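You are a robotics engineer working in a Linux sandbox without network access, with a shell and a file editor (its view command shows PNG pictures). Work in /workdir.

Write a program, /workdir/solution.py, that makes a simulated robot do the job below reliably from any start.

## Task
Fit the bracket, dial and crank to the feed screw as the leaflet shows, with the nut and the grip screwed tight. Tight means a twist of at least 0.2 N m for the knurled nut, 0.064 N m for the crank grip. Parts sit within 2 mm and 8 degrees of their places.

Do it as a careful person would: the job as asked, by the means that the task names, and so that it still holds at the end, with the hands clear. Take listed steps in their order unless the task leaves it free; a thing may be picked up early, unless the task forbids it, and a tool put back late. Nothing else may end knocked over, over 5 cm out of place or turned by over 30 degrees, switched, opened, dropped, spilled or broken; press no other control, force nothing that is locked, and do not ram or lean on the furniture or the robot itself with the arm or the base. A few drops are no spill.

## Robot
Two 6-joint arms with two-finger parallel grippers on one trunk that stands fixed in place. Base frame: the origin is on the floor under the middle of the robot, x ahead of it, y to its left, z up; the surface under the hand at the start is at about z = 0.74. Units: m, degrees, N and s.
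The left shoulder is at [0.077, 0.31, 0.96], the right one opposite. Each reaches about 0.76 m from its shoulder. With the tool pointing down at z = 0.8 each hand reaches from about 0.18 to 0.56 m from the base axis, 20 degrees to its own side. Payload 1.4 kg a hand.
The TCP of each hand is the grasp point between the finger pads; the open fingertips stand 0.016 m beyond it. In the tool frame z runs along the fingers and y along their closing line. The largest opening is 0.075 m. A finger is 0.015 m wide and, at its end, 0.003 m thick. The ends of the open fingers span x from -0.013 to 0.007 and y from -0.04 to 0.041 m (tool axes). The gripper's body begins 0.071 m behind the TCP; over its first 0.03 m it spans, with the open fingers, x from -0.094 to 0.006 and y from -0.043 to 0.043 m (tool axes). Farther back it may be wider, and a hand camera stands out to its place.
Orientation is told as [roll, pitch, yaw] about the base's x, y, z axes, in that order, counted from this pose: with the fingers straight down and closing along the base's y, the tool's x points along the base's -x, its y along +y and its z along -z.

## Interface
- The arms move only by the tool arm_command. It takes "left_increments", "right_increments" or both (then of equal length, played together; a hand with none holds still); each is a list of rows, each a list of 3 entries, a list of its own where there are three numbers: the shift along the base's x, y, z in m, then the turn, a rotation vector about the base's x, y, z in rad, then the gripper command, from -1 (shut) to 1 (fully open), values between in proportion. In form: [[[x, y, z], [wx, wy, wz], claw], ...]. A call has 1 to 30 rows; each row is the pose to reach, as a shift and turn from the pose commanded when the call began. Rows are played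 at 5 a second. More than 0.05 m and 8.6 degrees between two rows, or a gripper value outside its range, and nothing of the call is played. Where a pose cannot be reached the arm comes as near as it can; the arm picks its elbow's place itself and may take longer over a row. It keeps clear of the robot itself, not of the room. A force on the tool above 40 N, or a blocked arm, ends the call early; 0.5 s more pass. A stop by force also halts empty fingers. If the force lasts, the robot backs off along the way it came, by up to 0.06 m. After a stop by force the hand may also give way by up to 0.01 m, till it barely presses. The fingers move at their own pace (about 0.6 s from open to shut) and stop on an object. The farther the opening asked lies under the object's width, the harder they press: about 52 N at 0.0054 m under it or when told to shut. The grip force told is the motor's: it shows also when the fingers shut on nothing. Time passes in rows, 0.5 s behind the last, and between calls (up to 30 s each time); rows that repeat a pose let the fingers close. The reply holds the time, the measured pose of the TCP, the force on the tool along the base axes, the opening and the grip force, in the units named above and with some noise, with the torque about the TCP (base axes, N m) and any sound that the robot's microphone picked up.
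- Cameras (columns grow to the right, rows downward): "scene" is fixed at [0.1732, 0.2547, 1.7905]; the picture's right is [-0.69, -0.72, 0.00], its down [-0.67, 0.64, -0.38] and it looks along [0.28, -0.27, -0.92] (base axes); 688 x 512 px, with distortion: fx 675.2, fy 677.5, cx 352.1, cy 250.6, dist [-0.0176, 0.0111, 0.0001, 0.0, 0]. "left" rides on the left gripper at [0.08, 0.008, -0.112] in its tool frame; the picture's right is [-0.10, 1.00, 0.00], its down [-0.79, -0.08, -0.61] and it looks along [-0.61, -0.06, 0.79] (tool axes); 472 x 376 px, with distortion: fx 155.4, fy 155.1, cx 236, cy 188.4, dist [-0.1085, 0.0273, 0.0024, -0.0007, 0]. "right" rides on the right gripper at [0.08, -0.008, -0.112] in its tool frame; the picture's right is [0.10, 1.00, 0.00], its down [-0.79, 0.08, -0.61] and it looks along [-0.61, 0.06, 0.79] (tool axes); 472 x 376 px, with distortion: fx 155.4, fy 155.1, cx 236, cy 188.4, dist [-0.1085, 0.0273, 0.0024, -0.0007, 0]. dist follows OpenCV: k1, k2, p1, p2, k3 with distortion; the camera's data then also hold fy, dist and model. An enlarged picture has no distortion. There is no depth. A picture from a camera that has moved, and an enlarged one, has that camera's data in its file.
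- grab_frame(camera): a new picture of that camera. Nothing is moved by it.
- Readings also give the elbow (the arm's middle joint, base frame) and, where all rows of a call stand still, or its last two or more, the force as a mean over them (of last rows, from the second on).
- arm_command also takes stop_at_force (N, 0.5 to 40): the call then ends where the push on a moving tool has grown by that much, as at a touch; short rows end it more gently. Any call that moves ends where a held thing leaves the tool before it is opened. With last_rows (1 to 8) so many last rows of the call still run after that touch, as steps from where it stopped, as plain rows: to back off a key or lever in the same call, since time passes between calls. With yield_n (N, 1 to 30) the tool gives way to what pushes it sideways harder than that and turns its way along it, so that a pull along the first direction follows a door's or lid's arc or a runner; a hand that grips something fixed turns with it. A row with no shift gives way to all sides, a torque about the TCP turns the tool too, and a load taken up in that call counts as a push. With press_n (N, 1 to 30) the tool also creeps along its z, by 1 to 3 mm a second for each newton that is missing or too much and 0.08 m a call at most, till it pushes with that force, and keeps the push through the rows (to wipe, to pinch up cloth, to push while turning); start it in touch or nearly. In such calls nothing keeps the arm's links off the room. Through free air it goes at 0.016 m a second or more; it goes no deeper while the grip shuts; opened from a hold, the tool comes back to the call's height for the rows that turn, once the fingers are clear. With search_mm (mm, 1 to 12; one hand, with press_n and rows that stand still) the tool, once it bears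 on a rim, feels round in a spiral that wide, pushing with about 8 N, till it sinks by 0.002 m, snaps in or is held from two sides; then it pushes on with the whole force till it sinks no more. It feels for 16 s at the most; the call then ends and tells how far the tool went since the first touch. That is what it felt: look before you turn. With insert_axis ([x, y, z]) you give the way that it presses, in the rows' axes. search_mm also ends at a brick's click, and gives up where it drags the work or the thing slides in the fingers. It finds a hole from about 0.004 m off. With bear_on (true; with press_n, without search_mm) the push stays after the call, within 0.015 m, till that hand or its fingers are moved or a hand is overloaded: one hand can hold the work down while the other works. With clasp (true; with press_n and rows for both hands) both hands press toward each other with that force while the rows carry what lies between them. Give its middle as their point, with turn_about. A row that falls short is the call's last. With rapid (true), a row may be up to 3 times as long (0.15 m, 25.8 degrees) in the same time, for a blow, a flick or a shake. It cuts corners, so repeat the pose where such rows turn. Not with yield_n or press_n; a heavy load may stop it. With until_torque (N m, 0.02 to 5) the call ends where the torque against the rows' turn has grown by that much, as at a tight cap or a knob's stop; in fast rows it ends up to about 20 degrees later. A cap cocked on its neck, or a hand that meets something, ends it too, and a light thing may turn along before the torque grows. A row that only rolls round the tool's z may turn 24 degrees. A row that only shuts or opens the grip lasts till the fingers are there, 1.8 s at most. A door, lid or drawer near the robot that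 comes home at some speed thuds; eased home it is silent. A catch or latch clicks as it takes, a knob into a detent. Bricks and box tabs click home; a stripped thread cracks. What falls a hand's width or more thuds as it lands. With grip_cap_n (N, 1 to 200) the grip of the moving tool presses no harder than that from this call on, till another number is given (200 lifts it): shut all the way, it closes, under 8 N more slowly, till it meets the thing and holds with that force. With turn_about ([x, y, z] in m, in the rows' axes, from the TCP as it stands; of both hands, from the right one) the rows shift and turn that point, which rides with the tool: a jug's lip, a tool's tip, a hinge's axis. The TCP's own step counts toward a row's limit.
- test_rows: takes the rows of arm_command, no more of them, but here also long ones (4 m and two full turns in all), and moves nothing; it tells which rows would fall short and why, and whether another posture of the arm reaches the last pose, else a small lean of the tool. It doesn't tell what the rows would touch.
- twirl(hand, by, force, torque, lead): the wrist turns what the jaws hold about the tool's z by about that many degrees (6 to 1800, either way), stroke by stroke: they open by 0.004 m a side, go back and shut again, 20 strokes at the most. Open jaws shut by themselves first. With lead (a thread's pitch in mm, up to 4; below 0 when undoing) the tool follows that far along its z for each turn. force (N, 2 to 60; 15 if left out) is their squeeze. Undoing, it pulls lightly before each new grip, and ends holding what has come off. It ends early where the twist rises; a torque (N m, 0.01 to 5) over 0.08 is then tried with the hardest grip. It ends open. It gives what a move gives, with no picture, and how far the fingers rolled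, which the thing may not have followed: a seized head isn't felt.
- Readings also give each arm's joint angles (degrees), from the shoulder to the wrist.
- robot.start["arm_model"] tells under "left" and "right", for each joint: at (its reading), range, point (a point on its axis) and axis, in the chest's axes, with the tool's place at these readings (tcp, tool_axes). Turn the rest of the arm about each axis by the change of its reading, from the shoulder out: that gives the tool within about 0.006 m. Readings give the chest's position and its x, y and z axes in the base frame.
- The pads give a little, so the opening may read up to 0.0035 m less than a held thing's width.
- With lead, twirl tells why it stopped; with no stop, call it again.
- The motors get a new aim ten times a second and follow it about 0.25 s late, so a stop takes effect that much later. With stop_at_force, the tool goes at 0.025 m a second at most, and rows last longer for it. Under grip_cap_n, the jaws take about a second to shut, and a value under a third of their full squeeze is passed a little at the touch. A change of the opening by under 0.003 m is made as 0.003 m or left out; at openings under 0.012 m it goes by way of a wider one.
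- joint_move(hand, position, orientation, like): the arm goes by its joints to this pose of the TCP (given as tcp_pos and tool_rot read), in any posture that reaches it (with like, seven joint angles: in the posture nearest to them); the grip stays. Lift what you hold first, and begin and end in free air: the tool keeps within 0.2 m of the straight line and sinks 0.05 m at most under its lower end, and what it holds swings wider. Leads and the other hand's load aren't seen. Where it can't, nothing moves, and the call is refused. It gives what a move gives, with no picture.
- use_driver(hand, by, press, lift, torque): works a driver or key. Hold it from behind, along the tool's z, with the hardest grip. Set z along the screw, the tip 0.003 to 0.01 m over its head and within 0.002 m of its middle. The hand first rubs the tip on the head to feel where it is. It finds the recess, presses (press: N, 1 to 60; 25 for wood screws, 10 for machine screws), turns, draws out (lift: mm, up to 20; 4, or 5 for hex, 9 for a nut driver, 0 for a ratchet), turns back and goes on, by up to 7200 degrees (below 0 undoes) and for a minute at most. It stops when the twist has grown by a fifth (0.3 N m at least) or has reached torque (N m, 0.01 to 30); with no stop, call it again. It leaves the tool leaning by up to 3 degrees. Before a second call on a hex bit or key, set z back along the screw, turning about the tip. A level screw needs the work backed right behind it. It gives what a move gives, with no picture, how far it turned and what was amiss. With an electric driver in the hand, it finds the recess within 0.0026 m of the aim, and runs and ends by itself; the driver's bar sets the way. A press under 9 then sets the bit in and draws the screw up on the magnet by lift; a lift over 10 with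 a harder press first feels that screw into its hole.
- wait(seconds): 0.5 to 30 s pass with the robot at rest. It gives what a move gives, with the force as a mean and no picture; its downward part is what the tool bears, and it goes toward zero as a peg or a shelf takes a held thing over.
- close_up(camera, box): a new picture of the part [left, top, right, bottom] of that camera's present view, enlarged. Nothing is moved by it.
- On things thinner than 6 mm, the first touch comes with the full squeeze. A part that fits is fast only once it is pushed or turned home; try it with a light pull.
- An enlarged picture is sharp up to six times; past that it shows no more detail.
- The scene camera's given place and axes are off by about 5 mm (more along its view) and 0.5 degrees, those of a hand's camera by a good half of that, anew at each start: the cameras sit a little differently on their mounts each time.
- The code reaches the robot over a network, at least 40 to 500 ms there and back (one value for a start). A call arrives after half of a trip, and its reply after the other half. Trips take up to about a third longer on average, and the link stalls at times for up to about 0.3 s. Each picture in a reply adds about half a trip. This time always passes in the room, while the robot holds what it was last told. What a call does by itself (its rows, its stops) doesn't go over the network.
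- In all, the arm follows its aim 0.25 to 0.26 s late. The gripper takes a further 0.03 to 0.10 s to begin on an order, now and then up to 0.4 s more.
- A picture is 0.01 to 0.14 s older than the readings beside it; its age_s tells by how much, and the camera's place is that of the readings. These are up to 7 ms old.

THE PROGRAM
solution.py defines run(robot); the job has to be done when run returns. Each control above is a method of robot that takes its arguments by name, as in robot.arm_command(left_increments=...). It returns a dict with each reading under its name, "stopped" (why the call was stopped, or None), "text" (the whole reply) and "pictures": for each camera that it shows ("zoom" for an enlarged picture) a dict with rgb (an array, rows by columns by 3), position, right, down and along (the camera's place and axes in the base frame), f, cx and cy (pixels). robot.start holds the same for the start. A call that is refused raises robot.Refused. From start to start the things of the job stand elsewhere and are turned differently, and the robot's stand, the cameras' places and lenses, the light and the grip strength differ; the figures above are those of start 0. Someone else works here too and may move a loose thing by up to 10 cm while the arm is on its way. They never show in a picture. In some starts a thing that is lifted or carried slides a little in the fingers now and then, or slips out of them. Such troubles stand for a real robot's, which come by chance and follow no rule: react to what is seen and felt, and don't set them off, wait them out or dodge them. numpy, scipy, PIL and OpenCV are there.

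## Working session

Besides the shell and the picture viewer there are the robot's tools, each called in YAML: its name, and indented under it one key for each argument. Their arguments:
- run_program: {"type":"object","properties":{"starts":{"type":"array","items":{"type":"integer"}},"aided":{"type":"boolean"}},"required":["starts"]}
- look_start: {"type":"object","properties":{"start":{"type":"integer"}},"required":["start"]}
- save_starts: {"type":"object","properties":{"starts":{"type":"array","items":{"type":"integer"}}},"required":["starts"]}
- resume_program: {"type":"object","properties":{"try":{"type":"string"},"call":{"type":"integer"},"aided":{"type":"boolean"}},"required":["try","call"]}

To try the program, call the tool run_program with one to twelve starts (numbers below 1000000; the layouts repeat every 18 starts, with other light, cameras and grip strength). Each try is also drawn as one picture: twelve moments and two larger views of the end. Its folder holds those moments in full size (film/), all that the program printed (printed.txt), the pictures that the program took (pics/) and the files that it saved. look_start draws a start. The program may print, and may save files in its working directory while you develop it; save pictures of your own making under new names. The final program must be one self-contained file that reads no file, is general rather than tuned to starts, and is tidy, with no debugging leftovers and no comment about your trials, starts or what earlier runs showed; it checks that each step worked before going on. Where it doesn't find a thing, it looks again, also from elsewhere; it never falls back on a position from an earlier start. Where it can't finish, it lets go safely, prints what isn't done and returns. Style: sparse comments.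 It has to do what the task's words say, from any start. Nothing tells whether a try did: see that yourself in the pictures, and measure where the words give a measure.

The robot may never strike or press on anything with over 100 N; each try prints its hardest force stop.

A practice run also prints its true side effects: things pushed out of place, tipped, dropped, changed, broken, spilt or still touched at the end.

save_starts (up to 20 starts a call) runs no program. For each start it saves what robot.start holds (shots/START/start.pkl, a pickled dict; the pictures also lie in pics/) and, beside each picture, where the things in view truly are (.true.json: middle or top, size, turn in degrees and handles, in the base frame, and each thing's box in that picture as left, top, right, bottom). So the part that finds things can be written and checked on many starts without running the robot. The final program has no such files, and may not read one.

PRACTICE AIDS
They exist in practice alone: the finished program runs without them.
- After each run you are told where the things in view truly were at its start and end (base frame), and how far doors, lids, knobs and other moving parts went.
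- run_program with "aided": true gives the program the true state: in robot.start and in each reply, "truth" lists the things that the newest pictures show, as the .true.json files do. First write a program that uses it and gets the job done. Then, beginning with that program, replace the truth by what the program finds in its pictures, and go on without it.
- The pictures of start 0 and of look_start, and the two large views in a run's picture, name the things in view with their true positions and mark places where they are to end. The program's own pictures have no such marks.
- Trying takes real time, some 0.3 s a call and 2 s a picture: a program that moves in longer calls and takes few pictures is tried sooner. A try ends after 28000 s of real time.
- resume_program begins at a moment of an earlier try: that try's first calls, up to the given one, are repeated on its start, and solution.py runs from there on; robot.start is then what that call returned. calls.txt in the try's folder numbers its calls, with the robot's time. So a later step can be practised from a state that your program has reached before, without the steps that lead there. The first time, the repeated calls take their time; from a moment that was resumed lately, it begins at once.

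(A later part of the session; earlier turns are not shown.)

View /workdir/runs/041_start54/film.png

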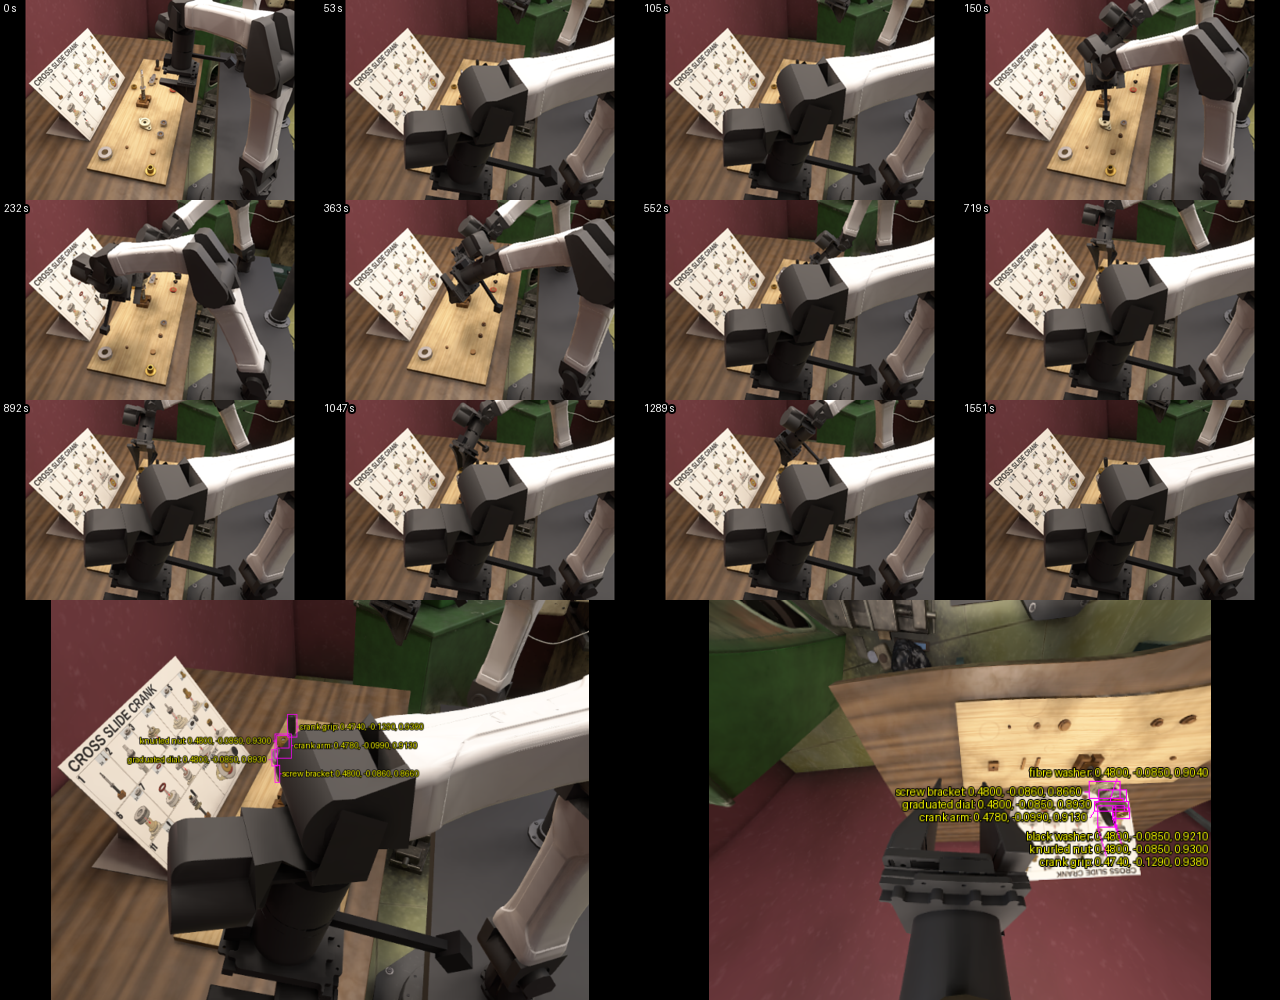

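```bash
cd /workdir && cat devnote.py && cat src/d_arm.py && tail -5 runs/041_start54/calls.txt | cut -c1-200; ls runs/041_start54
```

```text
import pickle, os, time
_count = [0]
def _fmt(a):
    if isinstance(a, (float, np.floating)): return f"{a:.3f}" if abs(a) < 10 else f"{a:.1f}"
    if isinstance(a, np.ndarray) and a.shape == (6,): return "[" + " ".join(f"{x:.1f}" for x in np.r_[a[:3] * 1e3, np.degrees(a[3:])]) + "]"
    if isinstance(a, np.ndarray) and a.ndim == 1: return "[" + " ".join(f"{x * 1e3:.1f}" for x in a) + "]"
    if isinstance(a, (list, tuple)): return "(" + " ".join(map(_fmt, a)) + ")"
    return str(a)
_log = open("notes.txt", "w") if "runs" in os.getcwd() else None
def note(*args, view=None, bodies=(), views=None):
    tags = []
    for v in (views or ([view] if view is not None else [])):
        _count[0] += 1
        im = cv2.resize(v.rgb, None, fx=1.5, fy=1.5, interpolation=cv2.INTER_CUBIC)
        for s, T in bodies:
            for x, y in v.project(v.contour(s, T, bodies)[0]) * 1.5 - .5:
                cv2.circle(im, (int(round(x * 16)), int(round(y * 16))), 11, (0, 255, 0), -1, cv2.LINE_AA, 4)
        if _log:
            os.makedirs("dbg", exist_ok=True)
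            cv2.imwrite(f"dbg/{_count[0]:03d}.jpg", im[::-1, ::-1, ::-1])
        tags.append(f"#{_count[0]}")
    print(f"{time.process_time():.0f}s", *map(_fmt, args), *tags, file=_log, flush=True)


_rec = open("log.pkl", "wb") if _log else None
def record(*row):
    if _rec:
        pickle.dump(row, _rec); _rec.flush()
_locate, _play = locate, Arm.play
def locate(views, shape, guesses, reach, spread, others=(), hinge=None, least=0.3):
    out = _locate(views, shape, guesses, reach, spread, others, hinge, least)
    if _rec:
        import sys
        names = {id(k.shape): k.name for k in KINDS} | {id(BOARD): "BOARD", id(SCREW): "SCREW"} | {id(hand(o)): o for o in range(0, 80)}
        nm = lambda bs: [(names.get(id(s)), T) for s, T in bs]
        for v in views:
            if not hasattr(v, "uid"):
                v.uid = _uid[0] = _uid[0] + 1
                record("view", v.uid, cv2.imencode(".jpg", v.rgb, [1, 97, cv2.IMWRITE_JPEG_SAMPLING_FACTOR, cv2.IMWRITE_JPEG_SAMPLING_FACTOR_444])[1], v.f, v.c, v.dist, v.read)
        record("locate", _count[0], [sys._getframe(i).f_code.co_name for i in (1, 2, 3)], [(v.uid, v.T, nm(v.covers)) for v in views], names.get(id(shape)), list(guesses), reach, spread, nm(others), hinge, least, out)
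    return out
_uid = [0]
def _logged_play(self, reads, hold=0, first=None, **options):
    import sys
    before = self.command, self.read, getattr(self.robot, "t", 0)
    try:
        return _play(self, reads, hold, first, **options)
    finally:
        record("play", _count[0], sys._getframe(1).f_code.co_name, self.side, before, list(reads), hold, first, self.command, self.read, getattr(self.robot, "t", 0), self.force, self.moment, self.width, self.load and self.load.kind.name)
Arm.play = _logged_play
Chain.__getstate__ = lambda self: {k: v for k, v in self.__dict__.items() if k != "table"}


class Counted:
    def __init__(self, robot, n=0):
        self._r, self.n, self.start, self.Refused, self.truth, self.t = robot, n, robot.start, robot.Refused, {}, 0
    def __getattr__(self, name):
        f = getattr(self._r, name)
        def call(**kw):
            self.n += 1
            r = f(**kw)
            self.last = r
            self.t = r.get("time", self.t)
            if r.get("truth"):
                self.truth = r["truth"]
            if r.get("stopped"): note("STOPPED", self.n, r["stopped"])
            for k, v in r.items():
                if "out of reach" in k: note("SHORT", self.n, k[:5], v)
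            for line in r.get("text", "").splitlines():
                if not (line.startswith(("left_", "right_", "time", "chest", "truth", "picture")) or "joints allow" in line or "out of reach" in line or line.startswith(("stopped", "taken", "stops so far")) or "of its own" in line): note("TEXT", self.n, line[:200])
            return r
        return call
def _names():
    return {id(v): k for k, v in globals().items() if isinstance(v, (type, Kind, Shape)) and not k.startswith("_") and getattr(v, "__module__", __name__) == __name__}
def checkpoint(job, name):
    names = _names()
    class P(pickle.Pickler):
        def persistent_id(self, o):
            return "robot" if o is job.robot else names.get(id(o))
    with open(f"state_{name}.pkl", "wb") as f:
        pickle.dump(job.robot.n, f); P(f).dump(job)
    note("CHECKPOINT", name, "call", job.robot.n, "t", job.robot.t)
def restore(robot, path):
    class U(pickle.Unpickler):
        def persistent_load(self, k):
            return rb if k == "robot" else globals()[k]
    with open(path, "rb") as f:
        n = pickle.load(f); rb = Counted(robot, n) if robot else None
        return U(f).load()
def truth(job, word):
    th = job.robot.truth
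    th = th.get("things", []) if isinstance(th, dict) else th
    scr = [t for t in th if t["name"] == "feed screw board"]
    o = np.array([scr[0]["centre"][0] + .035, scr[0]["centre"][1], .755]) if scr else np.zeros(3)
    extra = []
    for t in th:
        if word == "grip" and t["name"] in ("feed screw", "screw bracket", "crank arm", "knurled nut"): extra.append(f"{t['name'][-5:]} {t['yaw']}")
        if word in t["name"] and "board" not in t["name"] and not (word == "race" and abs(t["centre"][0] - o[0] + .115) < .001 and t["centre"][2] < .767):
            note("   TRUE", t["name"], np.array(t["centre"]) - o, "foot/top", np.array(t["foot_top_z"]) - .755, "tilt", t["tilt"], "yaw", t["yaw"])
    if extra: note("   YAWS", *extra)
TRUE = {RACE: "race", BRACKET: "bracket", HUB: "hub", DIAL: "graduated", FIBRE: "fibre", CRANK: "crank arm", WASHER: "black", NUT: "nut", GRIP: "grip"}
_troubles = [0]
def raise_in_dev(job):
    _troubles[0] += 1
    if _troubles[0] > 5: raise SystemExit("too many troubles")


class Trouble(Exception):
    """A step didn't work."""


class Lost(Trouble):
    """A part isn't where it was thought to be."""


def eased(steps):
    """The shares of a way, so many full steps long, that are done after each row; slow at both ends."""
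    n = int(steps) + (4 if steps > 1.5 else 1)
    pace = np.minimum(np.minimum(np.arange(n) + 1, n - np.arange(n)), 3)
    return np.cumsum(pace) / pace.sum()


class Arm:
    """One arm. Poses are true ones: what the camera shows of the readings' error is learnt and taken out."""

    # How far each joint trails its aim: by friction, and by this share of its step in a row.
    FRICTION = np.radians([0.05, 0.3, 0.15, 0.65, 0.7, 0.5])
    DELAY = np.array([0, 0, 0, 0.5, 0.5, 0.5])

    def __init__(self, robot, side):
        self.robot, self.side = robot, side
        self.sign = 1 if side == "left" else -1
        self.chain = Chain(robot.start, side)
        self.fixes, self.weights = [], None
        self.claw = 1.0
        self.load = self.held = None    # the part between the fingers, and its pose in the tool's frame
        self.taken = None               # the tool's pose when it closed on that part
        self.take(robot.start)
        self.command = self.read
        self.lens = View(robot.start["pictures"][side])
        self.camera = self.mount = inv(self.read) @ self.lens.read

    def take(self, reply):
        def get(key):
            return reply[f"{self.side}_{key}"]
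        self.read = frame(get("tcp_pos"), Rotation.from_euler("xyz", get("tool_rot"), degrees=True).as_matrix() @ TOOL_DOWN)
        self.q = np.radians(get("joint angles"))[Chain.JOINTS]
        self.width = get("grip_width")
        self.force, self.moment = np.array(get("force")), np.array(get("moment"))
        return reply

    def _causes(self, q):
        """How each source of error (joint zeros, sag, play, mounting) moves the tool, per standard deviation."""
        T, J, _ = self.chain.forward(q)
        R, eye = T[:, :3, :3], np.tile(np.eye(3), (len(q), 1, 1))
        weight = -(J[:, 2] + np.cross(J[:, 3:], (R @ [-0.02, 0, -0.11])[..., None], axis=1)[:, 2])
        lever = np.cross(eye, (T[:, :3, 3] - self.chain.root)[:, None]).transpose(0, 2, 1)
        return np.concatenate([J * np.radians([0.3, 0.3, 0.5, 2.5, 1.5, 2.0]),
                               J * (weight * np.radians([0, 0.5, 1.5, 4, 3, 0]))[:, None],
                               J[..., 4:] * (np.tanh(weight[:, 4:] / 0.01) * np.radians([0.2, 0.8]))[:, None],
                               np.concatenate([eye * 0.008, eye * 0], 1),
                               np.concatenate([R * 0.002, R * 0], 1),
                               np.concatenate([lever, eye], 1) * np.radians(0.5)], 2)

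    def _kernel(self, qa, ta, qb, tb):
        K = np.einsum("aik,bjk->aibj", self._causes(qa), self._causes(qb))
        near = np.exp(-0.5 * (((qa[:, None] - qb) / 0.5) ** 2).sum(2))
        recent = np.exp(-np.abs(ta[:, None] - tb) / 3)
        K += np.einsum("ab,ij->aibj", near * (1 + recent), np.diag([0.6 * MM] * 3 + [0.003] * 3) ** 2)
        return K.reshape(6 * len(qa), 6 * len(qb))

    def learn(self, true, cov):
        self.fixes = [*self.fixes[-45:], (self.q, gap(true, self.read), cov)]
        self._weigh()

    def _weigh(self):
        q, errors, covs = (np.array(a) for a in zip(*self.fixes))
        age = np.arange(len(q))[::-1]
        self.weights = q, age, np.linalg.inv(self._kernel(q, age, q, age) + block_diag(*covs)), errors.ravel()

    def remount(self, mount):
        """Takes on a better place of the camera on the hand, and what follows from it for the earlier fixes."""
        change, self.mount = self.mount @ inv(mount), mount
        tools = self.chain.forward(np.array([f[0] for f in self.fixes]))[0]
        self.fixes = [(q, error + gap(T @ change, T), cov) for (q, error, cov), T in zip(self.fixes, tools)]
        self._weigh()

    def error(self, q):
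        if not self.fixes:
            return np.zeros((len(q), 6))
        known, age, inverse, errors = self.weights
        return (self._kernel(q, np.zeros(len(q)), known, age) @ (inverse @ errors)).reshape(-1, 6)

    def doubt(self):
        """Covariance of the present pose."""
        q, now = self.q[None], np.array([-1])
        cov = self._kernel(q, now, q, now)
        if self.fixes:
            K = self._kernel(q, now, *self.weights[:2])
            cov = cov - K @ self.weights[2] @ K.T
        return cov

    @property
    def pose(self):
        return nudge(self.read, self.error(self.q[None])[0])

    def readings(self, poses):
        """What the arm has to read to be truly at these poses."""
        reads = poses
        for _ in range(2):
            reads = [nudge(T, -d) for T, d in zip(poses, self.error(self.chain.solve(reads)[0]))]
        return reads

    def room(self, poses):
        """Degrees to spare in the joints at these poses; below 0 where they are out of reach."""
        q, room = self.chain.solve(poses)
        near = np.flatnonzero(room > -12)
        if len(near):
            room[near] = self.chain.solve([nudge(poses[i], -d) for i, d in zip(near, self.error(q[near]))])[1]
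        return room

    def above(self, pose, rise):
        """A pose raised, and drawn toward the shoulder where the arm can't reach straight up."""
        back = unit((self.chain.root - pose[:3, 3]) * [1, 1, 0])
        poses = [nudge(pose, np.r_[(UP + back * b) * rise, 0, 0, 0]) for b in (0, 0.1, 0.2, 0.35)]
        return poses[np.argmax(np.minimum(self.room(poses), 0.5))]

    @property
    def opening(self):
        return round(self.width / MM)

    def balls(self, poses=None):
        q = self.q[None] if poses is None else self.chain.solve(poses)[0]
        return self.chain.balls(q, self.opening)

    def play(self, reads, hold=0, first=None, **options):
        """Commands these readings in turn. first: an opening that the fingers take before the hand moves."""
        reads = [*reads, *reads[-1:] * hold]
        if first is not None:
            self.claw = float(np.clip(2 * first / 0.075 - 1, -1, 1))
            reads.insert(0, self.command)
        for i in range(0, len(reads), 30):
            steps = [gap(T, self.command) for T in reads[i:i + 30]]
            rows = [[d[:3].tolist(), d[3:].tolist(), self.claw] for d in steps]
            reply = self.take(self.robot.arm_command(**{self.side + "_increments": rows}, **options))
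            stopped = reply["stopped"] or next((str(v) for k, v in reply.items() if "out of reach" in k), None)
            self.command = reads[i:i + 30][-1]
            if stopped or hold > 1 and i + 30 >= len(reads) and norm(gap(self.command, self.read)[:3]) > 0.009:
                self.command = self.read
            self.check_load()
            if stopped:
                return stopped
        return None

    def steer(self, want):
        """One short move to a reading, keeping the present lag. Sideways the soft wrist adds to a step, so it is cut."""
        point = self.held[:3, 3] if self.load else np.zeros(3)
        sent, now, goal = (apply(T, point) for T in (self.command, self.read, want))
        lag = np.clip(sent - now - [0.4, 0.4, 0.05] * (goal - now), -0.008, 0.008)
        return self.play([nudge(want, np.r_[lag, 0, 0, 0])], hold=1)

    def swing(self, poses, **options):
        """Turns the hand through poses round a point, paced by the fastest joint, with each aimed ahead by its lag."""
        q = self.chain.solve(self.readings(poses))[0]
        turns = [norm(gap(b, a)[3:]) for a, b in zip(poses, poses[1:])]
        ends = np.r_[0, np.cumsum(np.maximum(np.abs(np.diff(q, axis=0)).max(1), turns))]
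        stops = eased(ends[-1] / np.radians(5.5)) * ends[-1]
        q = np.transpose([np.interp(np.r_[0, stops], ends, joint) for joint in q.T])
        steps = np.diff(q, axis=0)
        ahead = self.FRICTION * np.tanh(steps / 0.005) + self.DELAY * np.r_[steps[1:], steps[:1] * 0]
        return self.play(list(self.chain.forward(q[1:] + ahead)[0]), **options)

    def check_load(self):
        part = self.load
        if part:
            part.pose = self.pose @ self.held
            if self.width < 0.4 * part.kind.width * MM:
                self.load = None
                raise Lost(f"the {part.kind.name} has left the fingers")

    def follow(self, poses, speed=0.03, turn=0.11, **options):
        """Goes through the poses, easing in and out."""
        path = [self.command, *self.readings(poses)]
        steps = [gap(b, a) for a, b in zip(path, path[1:])]
        shifts, turns = np.linalg.norm(np.reshape(steps, (-1, 2, 3)), axis=2).T
        ends = np.cumsum(np.maximum(shifts / speed, turns / turn) + 1e-6)
        reads = []
        for s in eased(ends[-1]) * ends[-1]:
            i = min(np.searchsorted(ends, s), len(steps) - 1)
            begin = ends[i - 1] if i else 0
            reads.append(nudge(path[i], steps[i] * (s - begin) / (ends[i] - begin)))
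        return self.play(reads, **options)

    def jaws(self, opening, **options):
        return self.play([self.command], first=opening, **options)

    def picture(self, box=None):
        if box is None:
            view = View(self.robot.grab_frame(camera=self.side)["pictures"][self.side])
        else:
            view = View(self.robot.close_up(camera=self.side, box=[int(b) for b in box])["pictures"]["zoom"])
        self.read = view.read @ inv(self.camera)
        view.T = self.pose @ self.mount
        return view

    def zoom(self, points):
        """An enlarged picture that takes in the points."""
        self.lens.T = self.pose @ self.mount
        uv = self.lens.project(points)
        size = self.lens.size
        half = size * np.clip((np.ptp(uv, axis=0) / size).max(), 1 / 6, 0.9) / 2
        mid = np.clip((uv.min(0) + uv.max(0)) / 2, half, size - half)
        return self.picture(np.r_[mid - half, mid + half].round())
931 1542.6 s arm_command
932 1542.7 s close_up
933 1544.1 s arm_command
934 1545.8 s arm_command
935 1551.3 s arm_command
calls.txt
dbg
film
film.png
log.pkl
notes.txt
pics
printed.txt
solution.py
state_p9_0.pkl
state_p9_1.pkl
```

```bash
cd /workdir && cat src/c_parts.py src/f_bench.py
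```

```text
def hull_of(*circles):
    a = np.arange(40) * np.pi / 20
    points = np.concatenate([np.c_[x + r * np.cos(a), r * np.sin(a)] for x, r in circles])
    return points[ConvexHull(points).vertices]


def washer(radius, height, bore, edge):
    return Shape().lathe([(bore, 0), (radius - edge, 0), (radius, edge), (radius, height - edge),
                          (radius - edge, height), (bore, height), (bore, 0)])


def bracket():
    s = Shape(2).lathe([(0, 8), (22, 8), (22, 19.3), (21.3, 20), (13.7, 20), (13.7, 16)], solid=False)
    s.lathe([(14.7, 16), (6.35, 16), (6.35, 0)]).prism(hull_of((0, 23), (30.2, 8.9), (-30.2, 8.9)), 0, 8)
    for x in (30.2, -30.2):
        s.lathe([(4.4, 8), (3.4, 8), (3.4, 0)], at=(x, 0))
    return s.block([(*p, z) for p in hull_of((0, 22)) for z in (8, 16)])


def crank():
    s = Shape().prism(hull_of((-13.4, 12.3), (44, 9.05)), 0, 12).box(-4.6, 4.6, -4.6, 4.6, 0, 12, hole=True)
    return s.lathe([(4.5, 12), (3.5, 12), (3.5, 0)], at=(THROW / MM, 0))


def board():
    s = Shape(6).box(-175, 105, -360, 360, -15, 0, foot=False)
    s.step = 2
    s.box(-14, 14, -284, -256, 0, 14)
    for sy in (1, -1):
        s.box(-26.4, 26.4, *sorted((sy * 22.4, sy * 32.4)), 0, 22)
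        for sx in (1, -1):
            s.box(*sorted((sx * 16.4, sx * 26.4)), *sorted((sy * 6, sy * 22.4)), 0, 22)
    return s


def screw():
    s = Shape(2).box(-16, 16, -22, 22, 0, 26)
    s.step = 1
    s.lathe([(0, 26), (7.8, 26), (7.8, 86), (13, 86), (13, 92), (6, 92), (6, 149.6), (4.2, 150.6)])
    s.box(-4.15, 4.15, -4.15, 4.15, 150.6, 163).step = 0.6
    return s.lathe([(0, 163), (3.8, 163), (3.8, 178.3), (3.05, 181), (0, 181)])


@lru_cache(None)
def hand(opening):
    """What a hand hides, for an opening in mm."""
    s = Shape()
    for side in (1, -1):
        s.block([(x, side * (opening / 2 + y), z) for x, y, z in
                 [(8, -1, 16.5), (-6, -1, 16.5), (8, 3.5, 16.5), (-6, 3.5, 16.5),
                  (8, -1, -34), (-55, -1, -34), (8, 18, -34), (-55, 10, -34)]])
        s.block([(x, side * (opening / 2 + y), z) for x, y, z in
                 [(8, -1, -34), (-55, -1, -34), (8, 18, -34), (-55, 10, -34)]
                 + [(x, y, z) for x in (9, -96) for y in (-1, 28) for z in (-46, -62)]])
    s.block([(x, y, z) for x in (10, -97) for y in (-50, 50) for z in (-55, -88)])
    return s.block([(x, y, z) for x in (-13, -80) for y in (-34, 34) for z in (-88, -240)])


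@lru_cache(None)
def fingertips(opening):
    """The fingers' outline as their own camera sees it."""
    s = Shape(1)
    for side in (1, -1):
        points = [(x, side * (opening / 2 + y), z) for x, y, z in
                  [(7, 13.45, -28), (7, 6.94, -12.41), (7, 2.29, 13.5), (7, 1.79, 14.4), (7, 1.15, 14.4), (5, 0, 16),
                   (-4.77, 0, 16), (-15.19, 0, 5), (-25.29, 0, -10), (-32.07, 0, -25)]]
            s.line(a, b, UP, -UP)
    return s


@lru_cache(None)
def hand_balls(opening):
    """Balls (x, y, z, radius with some room) that fill a hand."""
    balls = [(-45, 0, z, 38) for z in (-100, -130, -165, -200)] + [(87, 0, -119, 21)]
    balls += [(x, 0, -118, 10) for x in (0, 20, 40, 60)]
    balls += [(x, y, -71, 18) for x in (-4, -30, -56, -82) for y in (-34, -11, 11, 34)]
    for side in (1, -1):
        balls += [(x, side * (opening / 2 + y), z, r) for x, y, z, r in
                  [(4.5, 2, 13.5, 2.5), (-3, 2, 13, 3), (3, 3, 4, 5), (-9, 2, 4, 5), (1, 5, -8, 8), (-17, 3, -8, 8),
                   (0, 8, -23, 10), (-28, 4, -23, 10), (-2, 15, -44, 14), (-40, 14, -44, 14), (-78, 14, -52, 16)]]
    return np.array(balls) * MM


@dataclass(frozen=True, eq=False)
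class Kind:
    """A sort of part. Lengths in mm, from the middle of its foot."""
    name: str
    shape: Shape
    height: float
    width: float            # between the fingers
    hold: float             # how high the fingers' lowest corner goes
    bulk: tuple             # upright cylinders that hold it: x, radius, top
    face: tuple             # inner and outer radius of its top
    colour: tuple           # red and blue over green, and brightness: logs, against the board's
    period: float = 0       # the turn after which it looks the same; 0 where it is round


@dataclass(frozen=True)
class Thread:
    lead: float
    tight: float            # the twist asked for, N m
    squeeze: float          # N


THROW = 44.3 * MM
BOARD, SCREW = board(), screw()
RACE = Kind("thrust race", washer(13, 9, 6.6, 0.5), 9, 26, 3, ((0, 13, 9),), (7, 12), (-0.08, 0.26, -0.07))
BRACKET = Kind("bracket", bracket(), 20, 44, 10, ((0, 23, 20), (27, 13, 8), (-27, 13, 8)), (15, 21), (-0.1, 0.13, 0.14), 180)
HUB = Kind("hub", Shape().lathe([(6.35, 0), (19, 0), (19, 3.1), (18.2, 3.9), (11, 3.9), (11, 25), (10, 26), (6.35, 26),
                                 (6.35, 0)]), 26, 22, 9, ((0, 19, 4), (0, 11, 26)), (7, 10), (0.08, -0.28, -0.45))
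DIAL = Kind("dial", washer(25.1, 18, 11.6, 1), 18, 50.4, 4, ((0, 25.2, 18),), (13, 24), (-0.08, 0.26, -0.07))
FIBRE = Kind("fibre washer", washer(17.1, 4, 11.5, 0.65), 4, 34.2, -1, ((0, 17, 4),), (12, 16.5), (0.48, 0.05, -0.52))
CRANK = Kind("crank", crank(), 12, 22, -2.5, ((-13, 12.3, 12), (6, 12, 12), (25, 11, 12), (44, 9, 12)), (6, 11),
             (-0.06, 0.26, -0.11), 360)
WASHER = Kind("black washer", washer(11, 4, 4.3, 0.7), 4, 22, -1.5, ((0, 11, 4),), (5, 10), (-0.04, 0.17, -0.9))
NUT = Kind("nut", Shape(1.2).lathe([(4.2, 0), (6.9, 0), (6.9, 3), (12.2, 3), (13.3, 4.5), (13.3, 13.5), (12.2, 15), (4.7, 15),
                                    (4.7, 0)], hidden=(2,)), 15, 26, 4, ((0, 13.3, 15),), (5.5, 12), (0.08, -0.33, -0.33))
GRIP = Kind("grip", Shape(1).lathe([(0, 0), (1.6, 0), (2.7, 1), (2.7, 10), (6.5, 10), (6.5, 14), (6, 14), (8.1, 20.7), (8.9, 38.2),
                                    (8.5, 51.7), (6, 56.7), (0, 58)], hidden=(2, 3, 6, 7, 8, 9)),
            58, 17.6, 24, ((0, 9, 58),), (0, 7), (-0.02, 0.11, -1.03))
KINDS = [RACE, BRACKET, HUB, DIAL, FIBRE, CRANK, WASHER, NUT, GRIP]
STEPS = [(RACE, 92), (BRACKET, 101), (RACE, 117), (HUB, 126), (DIAL, 130), (FIBRE, 148), (CRANK, 152), (WASHER, 164),
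         (NUT, 168), (GRIP, 154)]
RACKED = {RACE, FIBRE, CRANK, WASHER, GRIP}
THREADS = {NUT: Thread(1.25 * MM, 0.2, 200), GRIP: Thread(1.0 * MM, 0.064, 25)}
# The tilts, other than upright, at which a part can lie.
RESTS = {NUT: (180, 90), GRIP: (88,), HUB: (110,), RACE: (90,), DIAL: (90,)}
BOARD_TOP = 0.755
FINGER_CORNER = np.array([6.3, 0, 15.4]) * MM
PAD = np.array([1, 0, 10]) * MM


def lowest(kind, pose):
    return apply(pose, kind.shape.edges[:, 0])[:, 2].min()


def resting(kind, point, yaw, tilt):
    """A part on the floor at that point, its top tilted toward the heading yaw."""
    R = rot_z(yaw) @ rot([0, np.radians(tilt), 0])
    return frame(point - np.r_[R[:2, 2] * kind.height * MM / 2, lowest(kind, frame(R=R))], R)


@dataclass(eq=False)
class Part:
    kind: Kind
    seat: float             # height of its foot over the board once fitted
    pose: np.ndarray = None
    home: np.ndarray = None     # where it was last picked up
    fitted: bool = False

    @property
    def body(self):
        return self.kind.shape, self.pose

    @property
    def middle(self):
        return apply(self.pose, UP * self.kind.height * MM / 2)

    def corners(self, margin):
        P = apply(self.pose, self.kind.shape.edges[::7, 0])
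        return np.concatenate([P + d * margin for d in np.r_[np.eye(3), -np.eye(3)]])


def entry(part):
    """The height over the board at which a part's foot meets what it goes on."""
    return 0.164 if part.kind is GRIP else 0.181


def spread(shift, z, tilt, turn):
    return np.array([shift * MM, shift * MM, z * MM, *np.radians([tilt, tilt, turn])])


class Bench:
    """What is known of the board and the parts, and the looking and moving that keep it up to date."""

    # Middle, half sides, corner radius, foot and top of what stands fixed, in mm from the screw's foot.
    HOLDERS = np.array([(0, -270, 14, 14, 0, 0, 14), (0, -145, 20, 4, 0, 0, 7), (0, -185, 20, 4, 0, 0, 7),
                        (-115, 110, 0, 0, 9, 0, 16), (-115, 170, 0, 0, 9, 0, 16), (-105, 250, 0, 0, 11, 0, 10),
                        (-5, 250, 0, 0, 6, 0, 12), (-115, -110, 0, 0, 13, 0, 11), (-115, -175, 0, 0, 7, 0, 11),
                        (-115, -240, 0, 0, 4, 0, 10)]) * MM
    FIXTURES = np.r_[HOLDERS, np.array([(0, 0, 900, 900, 0, -900, -15), (-35, 0, 140, 360, 0, -900, 0),
                                        (0, 0, 27, 33, 0, 0, 26), (230, 0, 95, 300, 0, -900, 260)]) * MM]
    SPINDLE = np.array([(0, 0, 0, 0, 13, 0, 92), (0, 0, 0, 0, 7, 0, 181)]) * MM
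    TRUNK = np.array([(0, 0, 185, 395, 0, 815, 872), (60, 300, 0, 0, 55, 860, 1000), (60, -300, 0, 0, 55, 860, 1000)]) * MM

    def __init__(self, robot):
        self.robot = robot
        self.arms = [Arm(robot, "left"), Arm(robot, "right")]
        self.base = None
        self.tint = {}
        self.parts = [Part(kind, seat * MM) for kind, seat in STEPS]

    @property
    def crank(self):
        return next(p for p in self.parts if p.kind is CRANK)

    def other(self, arm):
        return self.arms[arm is self.arms[0]]

    def seat(self, part, yaw=0):
        at = apply(self.base, UP * part.seat)
        if part.kind is GRIP:
            at[:2] = apply(self.crank.pose, [THROW, 0, 0])[:2]
        return frame(at, self.base[:3, :3] @ rot_z(yaw))

    def threaded(self, part, depth=0.002):
        """Whether a part is on the screw, or in the crank's hole, by that depth at least."""
        off = gap(part.pose, self.seat(part))
        return norm(off[:2]) < 0.006 and -0.006 < off[2] < entry(part) - part.seat - depth and tilt_of(part.pose) < 30

    # Seeing

    def landmarks(self):
        return [(BOARD, self.base), (SCREW, self.base)]

    def bodies(self, but=None):
        return [p.body for p in self.parts if p.pose is not None and p is not but]

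    def dress(self, view, arm=None):
        if arm:
            view.T = arm.pose @ arm.mount
        view.covers = [(hand(a.opening), a.pose) for a in self.arms]
        return view

    def match_board(self, view, pivot, doubt, base):
        """The move that lays the board on the picture, its covariance and support."""
        marks, rest = [(BOARD, base), (SCREW, base)], self.bodies()
        starts = [np.eye(4)]
        if np.trace(doubt[3:, 3:]) > 0.014 ** 2:
            starts += seek(view, marks, pivot, doubt, rest, 2)
        found = []
        for start in starts:
            move, cov, support = fit([view], [(s, start @ T) for s, T in marks], pivot, 9 * doubt,
                                     [(s, start @ T) for s, T in rest], 9, spread(1.5, 1.5, 0.4, 0.4), 0.7)
            found.append((move @ start, 3 * cov + np.diag(spread(0.15, 0.15, 0.04, 0.04) ** 2), support))
        return max(found, key=lambda f: f[2])

    def look(self, arm):
        """A picture whose board shows where the hand truly is."""
        view = self.dress(arm.picture())
        pose = arm.pose
        for wider in (0, 1):
            doubt = arm.doubt() + wider * np.diag(spread(4, 4, 1.2, 1.2) ** 2)
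            move, cov, support = self.match_board(view, pose[:3, 3], doubt, self.base)
            note("look", arm.side, support, gap(inv(move) @ pose, pose), view=view, bodies=[(s, move @ T) for s, T in self.landmarks()])
            if support > 0.45:
                arm.learn(inv(move) @ pose, cov)
                break
        return self.dress(view, arm)

    def find_board(self):
        for x, y, pitch in [(0.34, 0.2, 10), (0.36, 0.14, 25), (0.3, 0.3, 0)]:
            for arm in self.arms:
                arm.follow([raised(arm.pose, max(0, 1.03 - arm.pose[2, 3])),
                            frame([x, y * arm.sign, 1.04], hand_axes(-10 * arm.sign, pitch))], hold=2)
            views = [self.dress(arm.picture()) for arm in self.arms]
            guess = guess_board(views)
            found = [self.match_board(v, a.read[:3, 3], a.doubt() + np.diag(spread(12, 0, 0, 2) ** 2), guess)
                     for a, v in zip(self.arms, views)]
            note("board", guess[:2, 3], [f[2] for f in found])
            if min(f[2] for f in found) < 0.5:
                continue
            tools = [inv(move @ guess) @ arm.read for arm, (move, _, _) in zip(self.arms, found)]
            read, local = (np.array([complex(*T[:2, 3]) for T in poses]) for poses in ([a.read for a in self.arms], tools))
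            turn = np.angle((read[0] - read[1]) / (local[0] - local[1]))
            at = (read - local * np.exp(1j * turn)).mean()
            self.base = frame([at.real, at.imag, BOARD_TOP], rot(UP * turn))
            for arm, tool, (_, cov, _) in zip(self.arms, tools, found):
                arm.learn(self.base @ tool, cov)
            return
        raise Trouble("the board with the feed screw wasn't found")

    def calibrate(self, arm):
        """Finds how the camera sits on the hand, from the fingertips against the board."""
        shape = fingertips(arm.opening)
        for x, y in [(-0.09, 0.2), (-0.12, 0.14), (-0.06, 0.26)]:
            self.travel(arm, self.stance(arm, x, y * arm.sign, 0.12))
            self.look(arm)
            tips = [shape.edges[shape.edges[:, 0, 1] * side > 0, 0] for side in (1, -1)]
            views = [arm.zoom(apply(arm.pose, P[P[:, 2] > -0.005])) for P in tips]
            for v in views:
                v.T = arm.camera
            T, support = locate(views, shape, [np.eye(4)], 0.009, spread(2.5, 3.5, 0.25, 0.25))
            note("mount", arm.side, support, gap(T, np.eye(4)), view=views[0], bodies=[(shape, T)])
            if support > 0.6:
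                arm.remount(inv(T) @ arm.camera)
                return
        raise Trouble(f"the {arm.side} fingertips weren't seen")

    def stance(self, arm, x, y, z):
        """The steepest pose for looking down from about this place over the board."""
        at = apply(self.base, [x, y, z])
        inward = unit((arm.chain.root - at) * [1, 1, 0])
        poses = [frame(at + inward * back, hand_axes(0, pitch))
                 for back in np.arange(0, 0.3, 0.03) for pitch in (5, 15)]
        return poses[np.argmax(arm.room(poses) > 4)]

    def off_board(self, point):
        """How far outside the board's edge a point lies, and the way out."""
        x, y, _ = apply(inv(self.base), point)
        far, way = max([(-0.175 - x, (-1, 0)), (x - 0.105, (1, 0)), (y - 0.36, (0, 1)), (-0.36 - y, (0, -1))])
        return far, self.base[:3, :2] @ way

    def measure(self, view, part, reach, turns=(0,), tilt=0):
        """A loose part's pose from an enlarged picture: on one of the floors, or leaning on the board's edge."""
        kind, others = part.kind, self.landmarks() + self.bodies(part)
        middle, ray = UP * kind.height * MM / 2, part.middle - view.eye
        turn, radius = 8 if kind.period or 0 < tilt < 180 else 0, kind.width / 2 * MM
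        yaw = bearing(part.pose[:2, 2]) if 0 < tilt < 180 else yaw_of(part.pose) if kind.period else 0

        def along(z, lean=None):
            poses = [resting(kind, UP * (BOARD_TOP + z * MM), yaw + t, tilt) for t in turns]
            mid = apply(poses[0], middle)
            at = view.eye + ray * (mid[2] - view.eye[2]) / ray[2]
            return [nudge(T, np.r_[at - mid, np.zeros(3) if lean is None else lean], mid) for T in poses]

        found = []
        for z in (-15, 0) if tilt else (-15, 0, 5.5 if kind is GRIP else 7):
            guesses = along(z)
            far = self.off_board(apply(guesses[0], middle))[0]
            if far > 0 if z < 0 else far < 0.006:
                T, support = locate([view], kind.shape, guesses, reach, spread(8, 0.3, 2 if turn and tilt else 0.2, turn), others)
                spots = apply(inv(self.base) @ T, [(x * MM, 0, 0) for x, _, _ in kind.bulk]) * [1, 1, 0]
                aside = self.distances(spots, self.HOLDERS).min()
                if tilt or (aside < 0.004) == (z > 0):
                    found.append((T, support))
                if not tilt and z == 0 and aside < radius and support < 0.8:
                    T, support = locate([view], kind.shape, along(3.5), reach, spread(3, 3, 6, turn), others)
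                    found.append((T, support - 0.08))
        far, way = self.off_board(part.middle)
        if tilt in (0, 180) and -0.012 < far < 2 * radius + 0.01 and way[0] < 0.5:
            for lean in (np.arange(12, 40, 12) if reach > 0.012 else [None]):
                guesses = along(-5, np.cross(UP, way) * np.radians(lean)) if lean else [part.pose]
                T, support = locate([view], kind.shape, guesses, reach, spread(3, 3, 8, turn), others)
                found.append((T, support - 0.05))
        T, support = max(found, key=lambda f: f[1], default=(part.pose, 0))
        note("measure", kind.name, tilt, [f[1] for f in found], apply(inv(self.base), T[:3, 3]), tilt_of(T), yaw_of(T), view=view, bodies=[(kind.shape, T)])
        return T, support

    def identify(self, view, part, lying):
        """The pose and support of a part that may lie any way round."""
        kind = part.kind
        turns = np.arange(0, kind.period, 15 if kind is BRACKET else 180) if kind.period else [0]
        found = [self.measure(view, part, 0.018, turns)]
        for tilt in RESTS.get(kind, ()):
            if tilt == 180:
                found.append(self.measure(view, part, 0.018, tilt=tilt))
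            elif lying and found[0][1] < 0.8:
                found.append(self.measure(view, part, 0.018, np.arange(0, 360, 15), tilt))
        return max(found, key=lambda f: f[1])

    def spot(self, arm, lying=False):
        """Looks for the parts whose places aren't known, from where the arm is."""
        view = self.look(arm)
        missing = {p.kind for p in self.parts if p.pose is None}
        hints = [(score * (0.6 if kind in (GRIP, CRANK) else 1), kind, T) for kind in KINDS if kind in missing
                 for score, T in scan(view, self.base, kind) if score > (0.15 if lying else 0.27)]
        for score, kind, T in sorted(hints, key=lambda h: -h[0]):
            part = next((p for p in self.parts if p.kind is kind and p.pose is None), None)
            ray = apply(T, UP * kind.height * MM) - view.eye
            floor = view.eye + ray * (BOARD_TOP + MM - view.eye[2]) / ray[2]
            x = apply(inv(self.base), T[:3, 3])[0]
            if part is None or not -0.3 < x < 0.135 or not view.clear(floor[None], self.landmarks() + self.bodies())[0]:
                continue
            part.pose = T
            zoom = self.dress(arm.zoom(part.corners(0.02)))
            part.pose, support = self.identify(zoom, part, lying)
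            a = np.arange(24) * np.pi / 12
            face = np.c_[np.cos(a), np.sin(a), 0 * a] * np.mean(kind.face) * MM + UP * kind.height * MM
            if tilt_of(part.pose) > 45:
                face = (face - UP * kind.height * MM / 2) * [1, 1, 0] + UP * kind.height * MM / 2
            colour = likeness(view.sample(view.project(apply(part.pose, face))), board_tint(view, self.base), kind).mean()
            note("spot", kind.name, score, support, colour, tilt_of(part.pose))
            astray = kind in RACKED and (tilt_of(part.pose) > 5 or part.pose[2, 3] < BOARD_TOP + 0.003)
            if support < 0.66 or colour < 0.1 or astray and not lying:
                part.pose = None

    def survey(self, wanted, near=None):
        """Looks from one place after another till the wanted parts are found; first round the point `near`."""
        places = [(arm, x, y * arm.sign, z)
                  for x, y, z in [(-0.11, 0.2, 0.19), (-0.13, 0.06, 0.24), (-0.05, 0.33, 0.17), (-0.2, 0.2, 0.19),
                                  (-0.02, 0.16, 0.15), (-0.15, 0.42, 0.19)] for arm in self.arms]
        if near is not None:
            x, y, _ = apply(inv(self.base), near)
            places.sort(key=lambda p: np.hypot(p[1] + 0.04 - x, p[2] - y))
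            places.insert(0, (self.arms[int(near[1] < 0)], x - 0.04, y, 0.17 if abs(y) > 0.12 else 0.24))
        for arm, *place in places:
            if all(p.pose is not None for p in wanted):
                return
            self.park(self.other(arm))
            self.travel(arm, self.stance(arm, *place))
            self.spot(arm, near is not None)

    # Keeping clear

    def obstacles(self, but=()):
        back, rows = inv(self.base), []
        for p in self.parts:
            if p.pose is None or p in but:
                continue
            T = back @ p.pose
            if tilt_of(T) < 45:
                rows += [(*apply(T, [x * MM, 0, 0])[:2], 0, 0, r * MM, T[2, 3],
                          apply(T, [x * MM, 0, top * MM])[2] + r * MM * norm(T[2, :2])) for x, r, top in p.kind.bulk]
            else:
                P, mid = apply(back, p.corners(0)), apply(back, p.middle)[:2]
                rows.append((*mid, 0, 0, np.linalg.norm(P[:, :2] - mid, axis=1).max(), P[:, 2].min(), P[:, 2].max()))
        rows += [(*apply(back, [x, y, 0])[:2], a, b, r, z0 - BOARD_TOP, z1 - BOARD_TOP)
                 for x, y, a, b, r, z0, z1 in self.TRUNK]
        return np.r_[rows, self.FIXTURES]

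    @staticmethod
    def distances(P, blocks):
        x, y, z = (P[..., i, None] for i in range(3))
        cx, cy, a, b, r, z0, z1 = blocks.T
        side = np.hypot(np.maximum(np.abs(x - cx) - a, 0), np.maximum(np.abs(y - cy) - b, 0)) - r
        over = np.maximum(z - z1, z0 - z)
        return (np.hypot(np.maximum(side, 0), np.maximum(over, 0)) + np.minimum(np.maximum(side, over), 0)).min(-1)

    def clearance(self, poses, balls, blocks):
        T = inv(self.base) @ np.array(poses)
        P = balls[:, :3] @ T[:, :3, :3].transpose(0, 2, 1) + T[:, None, :3, 3]
        return (self.distances(P, blocks) - balls[:, 3]).min(1)

    def limb_clearance(self, arm, q, blocks):
        balls = arm.chain.limb(q)
        return (self.distances(apply(inv(self.base), balls[..., :3]), blocks) - balls[..., 3]).min(1)

    @staticmethod
    def apart(moving, standing):
        """The gap between each row of one arm's balls and all of the other's."""
        standing = standing.reshape(-1, 4)
        flat = moving.reshape(-1, 4)
        gaps = cdist(flat[:, :3], standing[:, :3]) - standing[:, 3] - flat[:, 3:]
        return gaps.reshape(len(moving), -1).min(1)

    def route(self, arm, goal):
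        """The clearest way to a pose: its poses, and how far each keeps from the things around."""
        start, balls, other, load = arm.pose, hand_balls(arm.opening), self.other(arm).balls(), arm.load
        if load:
            points = apply(arm.held, load.kind.shape.edges[::9, 0])
            balls = np.r_[balls, np.c_[points, np.full(len(points), 0.003)]]
        blocks = np.r_[self.obstacles([load]), self.SPINDLE]

        def room(q):
            clear = np.minimum(self.clearance(arm.chain.forward(q)[0], balls, blocks), self.limb_clearance(arm, q, blocks))
            return clear, np.minimum(clear, self.apart(arm.chain.balls(q, arm.opening), other) - 0.04)

        ends = room(arm.chain.solve([start, goal])[0])[1]
        found = []
        for back, high in [(None, 0), *((b, h) for b in (0, 0.05, 0.11) for h in (0.88, 0.94, 1.0, 1.05))]:
            vias = [] if back is None else [
                nudge(T, np.r_[unit(arm.chain.root - T[:3, 3])[:2] * back, max(0, high - T[2, 3]), 0, 0, 0])
                for T in (start, goal)]
            q, spare = arm.chain.solve([start, *vias, goal])
            if vias and spare[1:-1].min() < min(3, spare[0], spare[-1]) - 0.5:
                continue
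            q = np.concatenate([np.linspace(a, b, int(np.abs(b - a).max() / 0.05) + 2)[1:] for a, b in zip(q, q[1:])])
            path = arm.chain.forward(q)[0]
            way = np.cumsum(np.linalg.norm(np.diff(np.r_[[start], path][:, :3, 3], axis=0), axis=1))
            wanted = np.minimum(0.025, np.minimum(ends[0] + 0.3 * way, ends[1] + 0.3 * (way[-1] - way)))
            clear, free = room(q)
            lack = max(0, (wanted - free).max() - 0.002)
            found.append((lack + 0.005 * way[-1], [*path[:-1], goal], clear))
            if lack == 0:
                break
        return min(found, key=lambda f: f[0])[1:]

    def travel(self, arm, goal, polite=False):
        """Takes the hand to a pose, slowly where it passes close. The other hand makes room, unless polite."""
        other = self.other(arm)
        if arm.room([goal])[0] < -5:
            raise Trouble(f"the {arm.side} arm can't reach where it has to go")
        for _ in range(3):
            if norm(gap(goal, arm.pose) * [1, 1, 1, 0.1, 0.1, 0.1]) < 0.008:
                return
            path, clear = self.route(arm, goal)
            if not polite and self.apart(arm.balls(path), other.balls()).min() < 0.075:
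                self.park(other)
                path, clear = self.route(arm, goal)
            note("travel", arm.side, goal[:3, 3], clear[[0, clear.argmin(), -1]])
            if clear.min() < min(clear[0], 0) - 0.002:
                raise Trouble(f"the {arm.side} arm has no clear way")
            pace = np.clip(0.25 + clear / 0.05, 0.3, 1)
            stopped = arm.follow(path, 0.03 * pace, 0.11 * pace, hold=2)
            if not stopped or norm(gap(goal, arm.pose)[:3]) < 0.012:
                return
            if "other arm" not in stopped or polite:
                break
            self.park(other)
        raise Trouble(f"the {arm.side} arm was stopped on its way: {stopped}")

    def park(self, arm):
        self.travel(arm, frame([0.29, 0.43 * arm.sign, 1.03], hand_axes(10 * arm.sign, 15)), polite=True)
```

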